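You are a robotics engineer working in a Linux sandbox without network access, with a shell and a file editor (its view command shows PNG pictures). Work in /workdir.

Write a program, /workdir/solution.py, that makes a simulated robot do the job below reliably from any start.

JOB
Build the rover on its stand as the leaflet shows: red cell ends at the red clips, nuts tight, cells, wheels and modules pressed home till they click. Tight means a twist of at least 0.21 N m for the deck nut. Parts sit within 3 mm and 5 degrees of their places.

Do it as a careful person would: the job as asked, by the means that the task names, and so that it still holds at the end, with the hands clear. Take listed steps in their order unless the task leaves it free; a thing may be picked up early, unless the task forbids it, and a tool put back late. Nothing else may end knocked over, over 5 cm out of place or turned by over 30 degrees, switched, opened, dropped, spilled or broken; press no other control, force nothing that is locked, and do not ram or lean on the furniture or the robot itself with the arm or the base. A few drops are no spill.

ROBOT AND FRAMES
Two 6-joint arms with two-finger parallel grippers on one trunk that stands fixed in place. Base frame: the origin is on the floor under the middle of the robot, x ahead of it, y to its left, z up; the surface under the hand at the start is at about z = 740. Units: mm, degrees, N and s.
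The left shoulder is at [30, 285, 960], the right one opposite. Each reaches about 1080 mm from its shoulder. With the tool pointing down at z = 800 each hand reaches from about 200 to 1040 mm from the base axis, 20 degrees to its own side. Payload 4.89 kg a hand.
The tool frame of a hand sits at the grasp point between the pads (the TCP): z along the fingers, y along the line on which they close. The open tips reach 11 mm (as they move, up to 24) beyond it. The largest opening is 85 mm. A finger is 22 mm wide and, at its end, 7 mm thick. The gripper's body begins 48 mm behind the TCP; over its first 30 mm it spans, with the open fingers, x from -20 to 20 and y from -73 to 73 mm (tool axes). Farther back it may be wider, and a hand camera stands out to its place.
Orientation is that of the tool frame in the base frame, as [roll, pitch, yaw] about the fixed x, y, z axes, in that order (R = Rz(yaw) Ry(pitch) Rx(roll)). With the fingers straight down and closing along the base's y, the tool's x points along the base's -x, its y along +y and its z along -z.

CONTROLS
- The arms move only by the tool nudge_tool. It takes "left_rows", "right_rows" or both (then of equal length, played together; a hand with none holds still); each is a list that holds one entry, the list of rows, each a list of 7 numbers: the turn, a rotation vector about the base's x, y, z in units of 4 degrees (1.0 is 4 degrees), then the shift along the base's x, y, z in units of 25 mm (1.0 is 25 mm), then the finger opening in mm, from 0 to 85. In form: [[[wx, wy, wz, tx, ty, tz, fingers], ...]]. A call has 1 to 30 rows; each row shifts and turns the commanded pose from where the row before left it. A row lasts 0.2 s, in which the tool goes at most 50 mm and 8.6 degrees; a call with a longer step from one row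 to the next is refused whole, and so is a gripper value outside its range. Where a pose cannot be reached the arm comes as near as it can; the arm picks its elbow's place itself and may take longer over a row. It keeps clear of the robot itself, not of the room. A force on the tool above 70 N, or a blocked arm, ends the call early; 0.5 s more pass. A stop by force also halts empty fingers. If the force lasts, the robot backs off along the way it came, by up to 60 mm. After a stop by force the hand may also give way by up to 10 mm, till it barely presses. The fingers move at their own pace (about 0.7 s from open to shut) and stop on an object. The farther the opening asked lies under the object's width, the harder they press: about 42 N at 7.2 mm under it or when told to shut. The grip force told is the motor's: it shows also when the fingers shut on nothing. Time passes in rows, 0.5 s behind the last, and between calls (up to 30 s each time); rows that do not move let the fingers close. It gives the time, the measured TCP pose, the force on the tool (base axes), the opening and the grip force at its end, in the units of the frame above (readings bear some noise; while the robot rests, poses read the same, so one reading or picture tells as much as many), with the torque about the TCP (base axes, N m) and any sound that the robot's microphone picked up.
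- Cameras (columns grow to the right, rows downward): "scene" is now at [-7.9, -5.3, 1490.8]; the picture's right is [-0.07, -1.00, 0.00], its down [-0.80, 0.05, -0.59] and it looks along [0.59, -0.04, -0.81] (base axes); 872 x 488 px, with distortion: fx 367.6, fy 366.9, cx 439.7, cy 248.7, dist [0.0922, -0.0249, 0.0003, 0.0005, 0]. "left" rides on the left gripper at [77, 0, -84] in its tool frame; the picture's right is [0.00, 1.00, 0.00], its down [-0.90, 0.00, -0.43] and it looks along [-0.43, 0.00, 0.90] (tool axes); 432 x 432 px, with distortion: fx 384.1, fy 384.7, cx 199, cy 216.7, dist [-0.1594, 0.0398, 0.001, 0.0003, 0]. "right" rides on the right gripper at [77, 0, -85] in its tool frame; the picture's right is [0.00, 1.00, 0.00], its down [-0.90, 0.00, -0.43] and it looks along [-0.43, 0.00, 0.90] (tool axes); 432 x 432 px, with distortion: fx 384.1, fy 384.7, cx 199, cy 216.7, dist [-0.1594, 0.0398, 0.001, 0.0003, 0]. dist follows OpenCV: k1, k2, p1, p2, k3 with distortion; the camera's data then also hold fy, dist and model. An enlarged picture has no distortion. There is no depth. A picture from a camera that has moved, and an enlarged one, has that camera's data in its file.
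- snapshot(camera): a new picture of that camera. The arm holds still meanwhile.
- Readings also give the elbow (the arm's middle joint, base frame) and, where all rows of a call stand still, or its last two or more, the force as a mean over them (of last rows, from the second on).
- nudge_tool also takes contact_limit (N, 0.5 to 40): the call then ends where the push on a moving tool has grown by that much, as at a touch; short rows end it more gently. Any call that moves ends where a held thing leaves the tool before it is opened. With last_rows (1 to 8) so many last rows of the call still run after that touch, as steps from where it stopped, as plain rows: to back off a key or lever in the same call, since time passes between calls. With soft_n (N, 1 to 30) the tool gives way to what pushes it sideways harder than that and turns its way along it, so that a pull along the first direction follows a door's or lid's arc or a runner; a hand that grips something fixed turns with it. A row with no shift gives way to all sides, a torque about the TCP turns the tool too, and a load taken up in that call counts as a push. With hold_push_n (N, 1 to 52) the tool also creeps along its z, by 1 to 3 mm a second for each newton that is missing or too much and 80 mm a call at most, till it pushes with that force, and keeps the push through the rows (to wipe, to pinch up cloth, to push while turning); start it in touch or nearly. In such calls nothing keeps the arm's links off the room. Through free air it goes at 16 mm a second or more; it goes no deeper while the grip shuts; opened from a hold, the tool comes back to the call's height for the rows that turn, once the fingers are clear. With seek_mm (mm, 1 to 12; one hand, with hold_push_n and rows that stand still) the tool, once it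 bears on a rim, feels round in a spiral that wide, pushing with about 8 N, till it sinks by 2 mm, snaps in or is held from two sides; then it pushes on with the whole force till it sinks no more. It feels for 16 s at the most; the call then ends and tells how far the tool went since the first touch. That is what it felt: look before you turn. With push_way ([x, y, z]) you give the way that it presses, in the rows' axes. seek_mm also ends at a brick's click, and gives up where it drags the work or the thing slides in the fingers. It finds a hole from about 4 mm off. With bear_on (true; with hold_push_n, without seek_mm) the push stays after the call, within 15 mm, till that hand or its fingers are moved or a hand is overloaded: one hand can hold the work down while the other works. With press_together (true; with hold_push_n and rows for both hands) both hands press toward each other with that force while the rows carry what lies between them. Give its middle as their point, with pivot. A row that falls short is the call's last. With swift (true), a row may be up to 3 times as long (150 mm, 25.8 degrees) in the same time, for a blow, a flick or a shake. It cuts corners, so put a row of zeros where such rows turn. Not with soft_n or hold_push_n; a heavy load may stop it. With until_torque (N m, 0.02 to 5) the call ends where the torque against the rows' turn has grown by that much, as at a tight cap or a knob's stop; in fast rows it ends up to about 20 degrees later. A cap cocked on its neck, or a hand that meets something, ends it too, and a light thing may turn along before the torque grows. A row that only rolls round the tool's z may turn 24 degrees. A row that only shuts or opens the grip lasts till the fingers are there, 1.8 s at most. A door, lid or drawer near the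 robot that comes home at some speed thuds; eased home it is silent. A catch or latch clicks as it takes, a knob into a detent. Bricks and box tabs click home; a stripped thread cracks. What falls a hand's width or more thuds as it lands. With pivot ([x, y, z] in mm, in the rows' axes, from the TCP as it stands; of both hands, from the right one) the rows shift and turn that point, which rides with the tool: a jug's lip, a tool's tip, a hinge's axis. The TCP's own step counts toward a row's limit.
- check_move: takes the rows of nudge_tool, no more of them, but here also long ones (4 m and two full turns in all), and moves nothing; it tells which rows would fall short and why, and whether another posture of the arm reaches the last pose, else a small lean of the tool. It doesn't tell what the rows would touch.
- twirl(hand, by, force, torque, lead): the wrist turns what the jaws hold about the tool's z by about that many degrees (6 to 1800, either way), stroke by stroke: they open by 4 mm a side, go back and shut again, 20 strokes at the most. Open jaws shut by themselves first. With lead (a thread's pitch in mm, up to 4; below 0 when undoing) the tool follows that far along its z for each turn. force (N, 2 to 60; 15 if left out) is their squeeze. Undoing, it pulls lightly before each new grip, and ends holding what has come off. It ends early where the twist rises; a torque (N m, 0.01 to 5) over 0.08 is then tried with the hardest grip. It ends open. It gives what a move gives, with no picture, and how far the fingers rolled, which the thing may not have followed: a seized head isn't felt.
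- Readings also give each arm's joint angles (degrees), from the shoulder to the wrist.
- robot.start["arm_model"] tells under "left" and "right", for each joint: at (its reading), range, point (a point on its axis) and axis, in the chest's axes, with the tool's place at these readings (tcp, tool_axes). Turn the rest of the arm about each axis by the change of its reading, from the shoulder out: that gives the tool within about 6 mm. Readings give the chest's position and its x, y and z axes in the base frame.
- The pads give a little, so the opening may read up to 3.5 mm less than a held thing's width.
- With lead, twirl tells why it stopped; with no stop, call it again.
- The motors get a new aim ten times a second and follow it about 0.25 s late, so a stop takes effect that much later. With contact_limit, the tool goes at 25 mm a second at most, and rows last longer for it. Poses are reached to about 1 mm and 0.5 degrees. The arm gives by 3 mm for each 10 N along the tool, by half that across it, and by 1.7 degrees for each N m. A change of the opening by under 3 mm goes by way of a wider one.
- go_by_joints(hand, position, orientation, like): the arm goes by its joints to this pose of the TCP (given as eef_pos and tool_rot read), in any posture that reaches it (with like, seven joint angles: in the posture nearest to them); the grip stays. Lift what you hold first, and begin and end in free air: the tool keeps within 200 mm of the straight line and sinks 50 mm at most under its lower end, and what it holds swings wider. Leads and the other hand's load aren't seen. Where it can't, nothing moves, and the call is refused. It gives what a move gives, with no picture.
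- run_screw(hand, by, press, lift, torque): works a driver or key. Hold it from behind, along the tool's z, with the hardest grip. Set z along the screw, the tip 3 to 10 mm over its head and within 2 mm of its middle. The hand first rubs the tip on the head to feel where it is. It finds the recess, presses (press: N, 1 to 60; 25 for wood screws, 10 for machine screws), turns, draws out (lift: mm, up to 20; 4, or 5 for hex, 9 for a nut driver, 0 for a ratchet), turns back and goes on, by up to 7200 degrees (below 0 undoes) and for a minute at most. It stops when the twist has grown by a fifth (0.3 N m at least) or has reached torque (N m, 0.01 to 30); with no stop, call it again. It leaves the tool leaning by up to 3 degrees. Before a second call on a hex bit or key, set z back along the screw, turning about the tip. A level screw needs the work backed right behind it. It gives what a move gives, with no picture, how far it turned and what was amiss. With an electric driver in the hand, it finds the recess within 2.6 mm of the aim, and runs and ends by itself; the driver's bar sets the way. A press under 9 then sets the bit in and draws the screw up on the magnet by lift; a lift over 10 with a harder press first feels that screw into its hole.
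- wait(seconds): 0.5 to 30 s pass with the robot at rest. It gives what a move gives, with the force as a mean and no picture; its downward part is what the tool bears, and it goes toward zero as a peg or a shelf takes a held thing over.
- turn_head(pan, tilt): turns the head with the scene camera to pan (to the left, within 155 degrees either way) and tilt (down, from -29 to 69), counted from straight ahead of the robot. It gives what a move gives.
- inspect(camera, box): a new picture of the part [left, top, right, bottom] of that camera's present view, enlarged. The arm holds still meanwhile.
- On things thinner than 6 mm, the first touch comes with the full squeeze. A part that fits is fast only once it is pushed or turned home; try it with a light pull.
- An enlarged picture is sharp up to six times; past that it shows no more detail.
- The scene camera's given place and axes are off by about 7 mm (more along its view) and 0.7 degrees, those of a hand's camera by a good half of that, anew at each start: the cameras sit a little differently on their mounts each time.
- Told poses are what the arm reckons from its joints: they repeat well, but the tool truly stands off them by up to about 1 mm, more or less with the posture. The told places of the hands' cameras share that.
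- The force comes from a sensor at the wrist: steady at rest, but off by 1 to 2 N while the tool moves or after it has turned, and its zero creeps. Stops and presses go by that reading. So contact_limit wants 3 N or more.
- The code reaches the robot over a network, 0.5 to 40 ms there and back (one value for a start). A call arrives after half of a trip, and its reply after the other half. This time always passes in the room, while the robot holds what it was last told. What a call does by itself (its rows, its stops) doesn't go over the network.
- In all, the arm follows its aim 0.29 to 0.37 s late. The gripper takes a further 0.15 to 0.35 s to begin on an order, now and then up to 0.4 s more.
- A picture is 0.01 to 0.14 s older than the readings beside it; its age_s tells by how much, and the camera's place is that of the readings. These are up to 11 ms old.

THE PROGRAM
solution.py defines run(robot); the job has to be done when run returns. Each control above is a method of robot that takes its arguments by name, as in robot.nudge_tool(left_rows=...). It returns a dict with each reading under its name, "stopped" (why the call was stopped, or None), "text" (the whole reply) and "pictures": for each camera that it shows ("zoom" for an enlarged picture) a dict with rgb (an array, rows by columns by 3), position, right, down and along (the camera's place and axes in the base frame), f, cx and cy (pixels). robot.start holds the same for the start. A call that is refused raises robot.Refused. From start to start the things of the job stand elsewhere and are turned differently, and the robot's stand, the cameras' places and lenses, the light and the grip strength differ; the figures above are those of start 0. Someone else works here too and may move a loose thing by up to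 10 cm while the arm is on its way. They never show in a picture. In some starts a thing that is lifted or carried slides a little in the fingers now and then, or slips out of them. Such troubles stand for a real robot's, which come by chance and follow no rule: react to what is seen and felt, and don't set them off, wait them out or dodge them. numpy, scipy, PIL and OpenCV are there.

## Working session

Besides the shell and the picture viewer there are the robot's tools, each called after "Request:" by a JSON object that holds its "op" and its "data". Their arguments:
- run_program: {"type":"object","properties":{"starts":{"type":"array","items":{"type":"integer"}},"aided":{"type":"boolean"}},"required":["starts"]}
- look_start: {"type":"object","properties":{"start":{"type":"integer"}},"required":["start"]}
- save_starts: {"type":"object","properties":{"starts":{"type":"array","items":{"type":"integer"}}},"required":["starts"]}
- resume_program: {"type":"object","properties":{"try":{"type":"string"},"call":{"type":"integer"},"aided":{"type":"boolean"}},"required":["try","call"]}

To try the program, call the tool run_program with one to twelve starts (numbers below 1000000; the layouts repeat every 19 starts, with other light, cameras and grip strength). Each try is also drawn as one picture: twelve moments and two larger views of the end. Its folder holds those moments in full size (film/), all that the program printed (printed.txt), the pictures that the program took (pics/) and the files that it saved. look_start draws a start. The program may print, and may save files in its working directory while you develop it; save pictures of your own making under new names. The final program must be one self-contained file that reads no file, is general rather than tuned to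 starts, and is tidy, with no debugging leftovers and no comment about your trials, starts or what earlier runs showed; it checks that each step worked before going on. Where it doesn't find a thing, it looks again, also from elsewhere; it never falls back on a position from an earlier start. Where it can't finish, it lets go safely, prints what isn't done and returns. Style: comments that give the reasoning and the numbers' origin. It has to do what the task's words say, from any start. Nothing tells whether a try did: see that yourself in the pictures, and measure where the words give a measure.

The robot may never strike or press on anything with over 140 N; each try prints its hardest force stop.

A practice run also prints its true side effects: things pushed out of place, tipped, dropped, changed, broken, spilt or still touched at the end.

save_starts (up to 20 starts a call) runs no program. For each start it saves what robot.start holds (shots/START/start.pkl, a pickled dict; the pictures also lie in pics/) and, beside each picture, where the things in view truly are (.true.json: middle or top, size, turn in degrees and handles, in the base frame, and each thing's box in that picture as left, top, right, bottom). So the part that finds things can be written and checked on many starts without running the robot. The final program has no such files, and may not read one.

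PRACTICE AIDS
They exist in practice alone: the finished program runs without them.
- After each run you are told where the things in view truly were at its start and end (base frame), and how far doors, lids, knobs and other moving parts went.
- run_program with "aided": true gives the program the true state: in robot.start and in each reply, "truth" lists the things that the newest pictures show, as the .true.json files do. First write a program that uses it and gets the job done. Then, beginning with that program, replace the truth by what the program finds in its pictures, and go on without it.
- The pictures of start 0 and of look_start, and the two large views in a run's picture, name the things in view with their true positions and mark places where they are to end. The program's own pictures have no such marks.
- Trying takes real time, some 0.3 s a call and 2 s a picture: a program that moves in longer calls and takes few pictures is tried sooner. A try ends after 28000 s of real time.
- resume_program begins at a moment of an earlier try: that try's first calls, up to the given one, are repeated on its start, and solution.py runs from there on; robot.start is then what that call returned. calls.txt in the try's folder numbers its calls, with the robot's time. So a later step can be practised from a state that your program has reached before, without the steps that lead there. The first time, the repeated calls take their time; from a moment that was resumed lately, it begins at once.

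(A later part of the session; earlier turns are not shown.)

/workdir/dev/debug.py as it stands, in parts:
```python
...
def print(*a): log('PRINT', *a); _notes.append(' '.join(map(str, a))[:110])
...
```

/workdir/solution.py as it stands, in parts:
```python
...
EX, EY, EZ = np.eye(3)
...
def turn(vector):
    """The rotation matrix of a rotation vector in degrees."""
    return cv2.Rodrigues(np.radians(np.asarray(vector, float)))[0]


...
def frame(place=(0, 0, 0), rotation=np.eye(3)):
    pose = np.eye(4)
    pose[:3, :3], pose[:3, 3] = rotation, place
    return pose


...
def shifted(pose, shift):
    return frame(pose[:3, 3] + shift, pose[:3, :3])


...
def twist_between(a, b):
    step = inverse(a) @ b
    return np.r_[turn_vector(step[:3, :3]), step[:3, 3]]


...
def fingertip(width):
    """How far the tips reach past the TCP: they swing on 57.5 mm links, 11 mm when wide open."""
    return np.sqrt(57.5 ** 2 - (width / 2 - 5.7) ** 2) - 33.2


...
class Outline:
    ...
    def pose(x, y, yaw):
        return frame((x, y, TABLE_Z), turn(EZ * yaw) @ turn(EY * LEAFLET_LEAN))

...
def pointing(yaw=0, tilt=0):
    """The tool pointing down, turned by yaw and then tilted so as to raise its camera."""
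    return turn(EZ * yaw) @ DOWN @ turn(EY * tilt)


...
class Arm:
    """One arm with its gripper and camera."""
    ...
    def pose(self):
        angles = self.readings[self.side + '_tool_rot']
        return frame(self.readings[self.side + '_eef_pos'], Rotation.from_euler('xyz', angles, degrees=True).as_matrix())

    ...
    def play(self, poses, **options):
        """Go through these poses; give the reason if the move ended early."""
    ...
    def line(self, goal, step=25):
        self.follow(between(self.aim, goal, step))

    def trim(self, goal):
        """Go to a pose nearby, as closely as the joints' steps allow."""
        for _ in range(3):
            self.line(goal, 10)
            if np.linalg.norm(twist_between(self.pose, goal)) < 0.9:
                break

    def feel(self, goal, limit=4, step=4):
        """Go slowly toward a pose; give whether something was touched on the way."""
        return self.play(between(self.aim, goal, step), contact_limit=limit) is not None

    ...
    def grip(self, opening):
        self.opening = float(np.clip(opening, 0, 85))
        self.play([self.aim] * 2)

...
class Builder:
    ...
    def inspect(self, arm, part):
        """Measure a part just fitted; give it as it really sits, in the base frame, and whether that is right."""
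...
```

View /workdir/tmp/v.png

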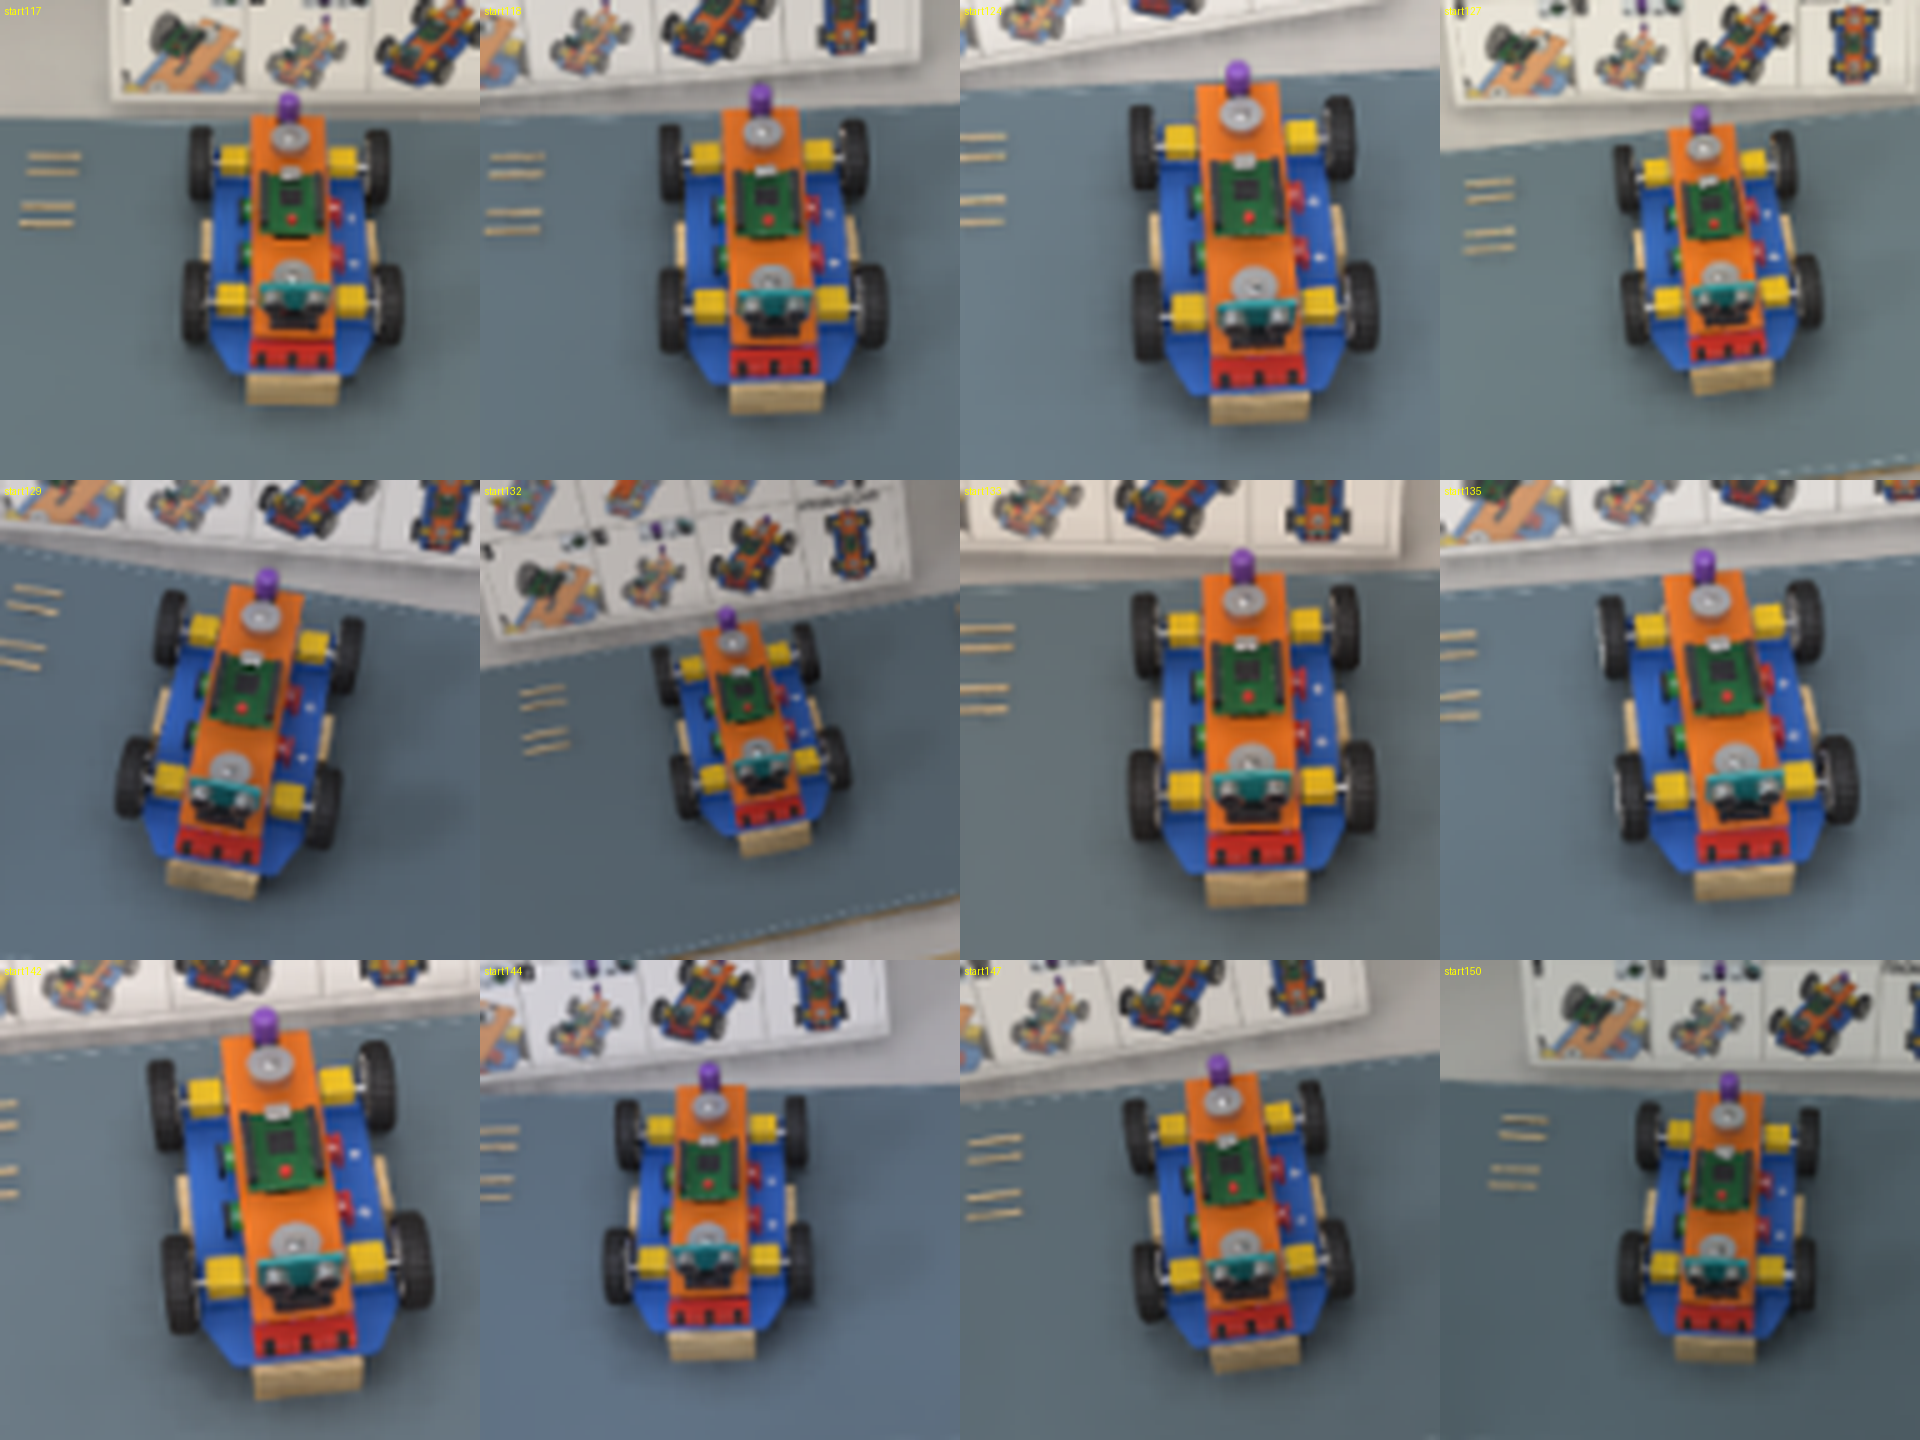

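View /workdir/tmp/v2.png

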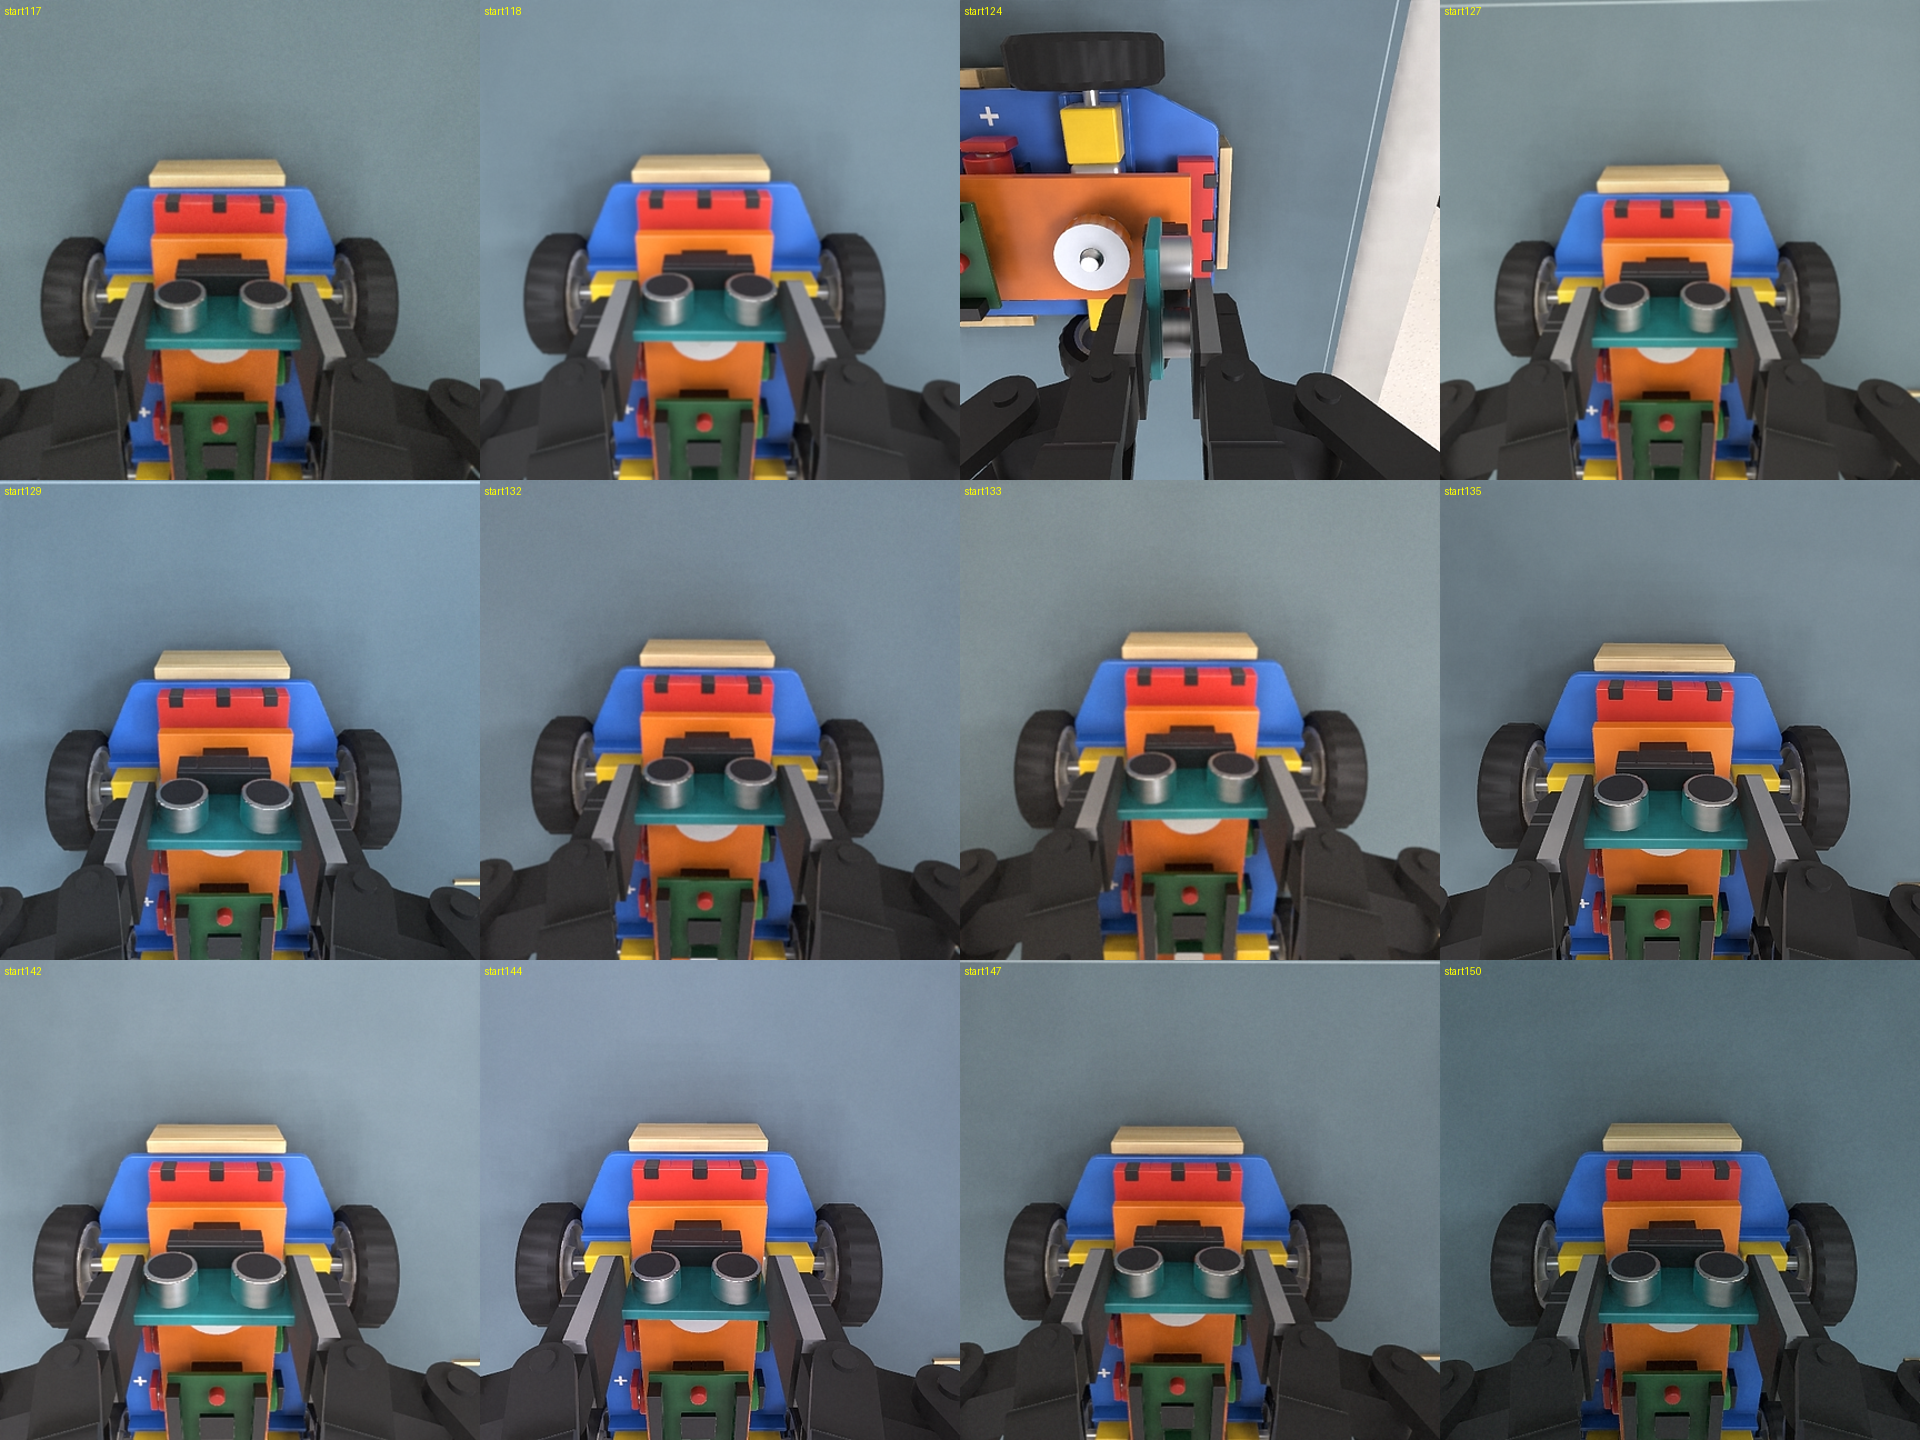

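```bash
cd /workdir; cmp solution.py tmp/final_019.py && echo same; cat src/*.py > solution.py; cat >> solution.py <<'EOF'


def run(robot):
    readings = dict(robot.start); arm = Arm(robot, 'right', readings)
    rover = np.array([536., -100, 781])
    robot.inspect(camera='scene', box=[380, 180, 560, 330])
    for x in (66, -66):
        down = frame(rover + (x, 0, 33 + fingertip(28)), pointing())
        arm.opening = 40
        arm.line(shifted(down, 120 * EZ)); arm.line(shifted(down, 40 * EZ)); arm.trim(shifted(down, 40 * EZ))
        print('felt', arm.feel(down, step=3), arm.pose[:3, 3] - down[:3, 3])
        arm.grip(0); arm.grip(0); t0 = np.array(readings['right_wrist_torque']); start = arm.aim
        for k in range(1, 16):
            arm.play([start @ frame(rotation=turn(EZ * 0.3 * k))] * 2)
            t = np.array(readings['right_wrist_torque']) - t0
            print(x, 'asked', round(0.3 * k, 1), 'turned', round(twist_between(start, arm.pose)[2], 2), 'torque', t.round(3), 'w', arm.width)
            if abs(t[2]) > 0.23: break
        arm.play([start] * 2); arm.grip(40); arm.line(shifted(down, 120 * EZ), 10)
EOF
tail -1 runs/019_start135/calls.txt
```

```text
same
457 1254.5 s nudge_tool
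```

Request:
{"op": "resume_program", "data": {"try": "019_start135", "call": 457}}

```text
start 135: the program crashed; ended at 1255 s after 0 calls; force stops 0; side effects: none; picture: runs/020_start135/film.png
truly, at the start (base frame, mm): gear motor middle [400.0, 63.0, 760.0], turned 90.0 degrees; gear motor middle [400.0, -262.0, 760.0], turned 90.0 degrees; gear motor middle [455.0, 63.0, 760.0], turned 90.0 degrees; gear motor middle [455.0, -262.0, 760.0], turned 90.0 degrees; deck spacer middle [566.0, 104.0, 760.0], turned 139.0 degrees; deck spacer middle [310.0, 215.0, 750.0], turned -123.0 degrees; top deck middle [635.0, -370.0, 765.0], turned 0.0 degrees; rover wheel middle [401.0, 142.0, 758.0], turned 77.0 degrees; rover wheel middle [318.0, -326.0, 754.0], turned -115.0 degrees; rover wheel middle [420.0, 265.0, 758.0], turned -90.0 degrees; rover wheel middle [420.0, -465.0, 758.0], turned -90.0 degrees; battery cell middle [639.0, 80.0, 759.0], turned -90.0 degrees; deck nut middle [561.0, -222.0, 757.0], turned -99.0 degrees; battery cell middle [618.0, -10.0, 759.0], turned -113.0 degrees; deck nut middle [538.0, -285.0, 757.0], turned 47.0 degrees; controller board middle [470.0, -15.0, 760.0], turned -85.0 degrees
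truly, at the end (base frame, mm): gear motor middle [470.0, -57.0, 791.0], turned -90.0 degrees; gear motor middle [470.0, -142.0, 791.0], turned -90.0 degrees; gear motor middle [602.0, -57.0, 791.0], turned -90.0 degrees; gear motor middle [602.0, -142.0, 791.0], turned -89.0 degrees; deck spacer middle [601.0, -100.0, 791.0], turned 140.0 degrees; top deck middle [536.0, -100.0, 808.0], turned -90.0 degrees; rover wheel middle [601.0, -35.0, 791.0], turned 0.0 degrees; rover wheel middle [602.0, -165.0, 791.0], turned 1.0 degrees; rover wheel middle [470.0, -35.0, 791.0], turned -27.0 degrees; rover wheel middle [470.0, -164.0, 791.0], turned 0.0 degrees; battery cell middle [514.0, -100.0, 791.0], turned -90.0 degrees; deck nut middle [602.0, -100.0, 814.0], turned -128.0 degrees; battery cell middle [558.0, -100.0, 791.0], turned -90.0 degrees; deck nut middle [470.0, -100.0, 814.0], turned 24.0 degrees; controller board middle [536.0, -100.0, 817.0], turned -90.0 degrees; sonar sensor middle [442.0, -100.0, 824.0], turned -90.0 degrees
Traceback (most recent call last):
  File "solution.py", line 1991, in run
    readings = dict(robot.start); arm = Arm(robot, 'right', readings)
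                                        ~~~^^^^^^^^^^^^^^^^^^^^^^^^^^
  File "solution.py", line 998, in __init__
    self.camera = inverse(self.pose) @ View(robot.start['pictures'][side]).told
                                            ~~~~~~~~~~~~~~~~~~~~~~~^^^^^^
KeyError: 'right'
```

```bash
cd /workdir; cp tmp/final_019.py solution.py; tail -3 solution.py
```

```text
def run(robot):
    Builder(robot).build()
```

```bash
cd /workdir; cat > solution.py <<'EOF'
import numpy as np
from scipy.spatial.transform import Rotation as R
def run(robot):
    r = dict(robot.start)
    def rows(rs, **k):
        for i in range(0, len(rs), 30):
            r.update(robot.nudge_tool(right_rows=[rs[i:i+30]], **k))
        return r['stopped']
    def go(p, w, step=25, **k):
        d = np.array(p, float) - r['right_eef_pos']
        t = (R.from_matrix(np.diag([-1., 1, -1])) * R.from_euler('xyz', r['right_tool_rot'], degrees=True).inv()).as_rotvec(degrees=True)
        n = int(max(np.linalg.norm(d) / step, np.linalg.norm(t) / 8)) + 1
        return rows([[*map(float, t / n / 4), *map(float, d / n / 25), w]] * n + [[0, 0, 0, 0, 0, 0, w]] * 2, **k)
    for x in (601.7, 469.8):
        z = 781 + 33 + 23.7
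        go((x, -100, z + 120), 40); go((x, -100, z + 30), 40); go((x, -100, z + 30), 40)
        print('down', go((x, -100, z), 40, 3, contact_limit=4), r['right_eef_pos'])
        rows([[0, 0, 0, 0, 0, 0, 0]] * 8); t0 = np.array(r['right_wrist_torque']); y0 = r['right_tool_rot'][2]
        for k in range(1, 25):
            rows([[0, 0, -0.3 / 4, 0, 0, 0, 0]] + [[0, 0, 0, 0, 0, 0, 0]] * 2)
            t = np.array(r['right_wrist_torque']) - t0
            print(x, 'asked %.1f turned %.1f torque %.3f' % (0.3 * k, (y0 - r['right_tool_rot'][2] + 180) % 360 - 180, t[2]), r['right_width'])
            if abs(t[2]) > 0.24: break
        rows([[0, 0, 0, 0, 0, 0, 40]] * 5); go((x, -100, z + 120), 40, 10)
    go((560, -330, 1150), 40)
    robot.snapshot(camera='scene')
EOF
```

```text
(no output)
```

Request:
{"op": "resume_program", "data": {"try": "019_start135", "call": 457}}

```text
start 135: the program ran to its end; ended at 1333 s after 48 calls; force stops 0; side effects: none; picture: runs/021_start135/film.png
truly, at the start (base frame, mm): gear motor middle [400.0, 63.0, 760.0], turned 90.0 degrees; gear motor middle [400.0, -262.0, 760.0], turned 90.0 degrees; gear motor middle [455.0, 63.0, 760.0], turned 90.0 degrees; gear motor middle [455.0, -262.0, 760.0], turned 90.0 degrees; deck spacer middle [566.0, 104.0, 760.0], turned 139.0 degrees; deck spacer middle [310.0, 215.0, 750.0], turned -123.0 degrees; top deck middle [635.0, -370.0, 765.0], turned 0.0 degrees; rover wheel middle [401.0, 142.0, 758.0], turned 77.0 degrees; rover wheel middle [318.0, -326.0, 754.0], turned -115.0 degrees; rover wheel middle [420.0, 265.0, 758.0], turned -90.0 degrees; rover wheel middle [420.0, -465.0, 758.0], turned -90.0 degrees; battery cell middle [639.0, 80.0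, 759.0], turned -90.0 degrees; deck nut middle [561.0, -222.0, 757.0], turned -99.0 degrees; battery cell middle [618.0, -10.0, 759.0], turned -113.0 degrees; deck nut middle [538.0, -285.0, 757.0], turned 47.0 degrees; controller board middle [470.0, -15.0, 760.0], turned -85.0 degrees
truly, at the end (base frame, mm): gear motor middle [470.0, -57.0, 791.0], turned -91.0 degrees; gear motor middle [469.0, -141.0, 791.0], turned -91.0 degrees; gear motor middle [602.0, -59.0, 791.0], turned -90.0 degrees; gear motor middle [601.0, -143.0, 791.0], turned -90.0 degrees; top deck middle [536.0, -100.0, 808.0], turned -90.0 degrees; rover wheel middle [602.0, -36.0, 791.0], turned -1.0 degrees; rover wheel middle [601.0, -166.0, 791.0], turned 0.0 degrees; rover wheel middle [470.0, -34.0, 791.0], turned -28.0 degrees; rover wheel middle [469.0, -164.0, 791.0], turned -1.0 degrees; battery cell middle [513.0, -100.0, 791.0], turned -91.0 degrees; deck nut middle [601.0, -101.0, 814.0], turned -129.0 degrees; battery cell middle [557.0, -100.0, 791.0], turned -91.0 degrees; deck nut middle [469.0, -99.0, 814.0], turned 22.0 degrees; controller board middle [536.0, -100.0, 817.0], turned -91.0 degrees; sonar sensor middle [441.0, -99.0, 824.0], turned -91.0 degrees; line sensor middle [430.0, -99.0, 787.0], turned -91.0 degrees
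down None [601.5, -100.4, 837.4]
601.7 asked 0.3 turned 0.0 torque 0.000 27.5
601.7 asked 0.6 turned 0.4 torque 0.110 27.5
601.7 asked 0.9 turned 0.7 torque 0.110 27.5
601.7 asked 1.2 turned 1.1 torque 0.090 27.5
601.7 asked 1.5 turned 1.5 torque 0.080 27.5
601.7 asked 1.8 turned 1.5 torque 0.060 27.5
601.7 asked 2.1 turned 1.9 torque 0.090 27.5
601.7 asked 2.4 turned 2.3 torque 0.090 27.5
601.7 asked 2.7 turned 2.7 torque 0.080 27.5
601.7 asked 3.0 turned 2.7 torque 0.050 27.5
601.7 asked 3.3 turned 3.2 torque 0.050 27.5
601.7 asked 3.6 turned 3.6 torque 0.050 27.5
601.7 asked 3.9 turned 3.6 torque 0.050 27.5
601.7 asked 4.2 turned 4.1 torque 0.040 27.2
601.7 asked 4.5 turned 4.5 torque 0.050 27.2
601.7 asked 4.8 turned 4.5 torque 0.050 27.2
601.7 asked 5.1 turned 5.0 torque 0.020 27.2
601.7 asked 5.4 turned 5.5 torque 0.040 27.2
601.7 asked 5.7 turned 5.5 torque 0.040 27.2
601.7 asked 6.0 turned 6.0 torque 0.030 27.2
601.7 asked 6.3 turned 6.5 torque 0.020 27.2
601.7 asked 6.6 turned 6.5 torque 0.020 27.2
601.7 asked 6.9 turned 7.0 torque 0.010 27.2
601.7 asked 7.2 turned 7.0 torque 0.000 27.2
down None [469.9, -99.7, 837.8]
469.8 asked 0.3 turned 0.3 torque 0.130 26.0
469.8 asked 0.6 turned 0.5 torque 0.110 26.0
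469.8 asked 0.9 turned 0.7 torque 0.140 26.0
469.8 asked 1.2 turned 0.9 torque 0.160 26.0
469.8 asked 1.5 turned 1.4 torque 0.190 26.0
469.8 asked 1.8 turned 1.5 torque 0.150 26.0
469.8 asked 2.1 turned 1.7 torque 0.160 26.0
469.8 asked 2.4 turned 2.2 torque 0.240 26.0
```

```bash
cd /workdir; cp tmp/final_019.py solution.py; tail -3 solution.py
```

```text
def run(robot):
    Builder(robot).build()
```

```bash
cd /workdir; cmp solution.py tmp/final_019.py && echo same; wc solution.py; ls; ls tmp | head -100; ls -d */
```

```text
same
  1987  13649 107257 solution.py
benches
dev
pics
runs
shots
solution.py
src
start0
tmp
a.png
a.py
a.txt
b.txt
bench3.pkl
bench9.pkl
benches_old
cal8.pkl
ch.pkl
d.py
dry_a.txt
dry_b.txt
e1.py
ed.py
edit1.py
f1.txt
f2.txt
final_019.py
l39.txt
l45.txt
l49.txt
m0.png
m1.png
m1.txt
m2.png
m2.txt
m3.png
mont.py
p1.py
p2.py
poses8.pkl
prof
rb1.txt
src_010
src_013
src_014
src_015
t.py
t1.py
t2.py
t3.py
t4.py
t5.py
t6.py
t_chk.py
t_end.py
t_fing.py
t_fing2.py
t_fing3.py
t_mot.py
t_ng.py
t_ng2.py
t_odd.py
t_pock.py
t_q.py
t_rv.py
t_sw.py
v.png
v1.png
v2.png
benches/
dev/
pics/
runs/
shots/
src/
start0/
tmp/
```

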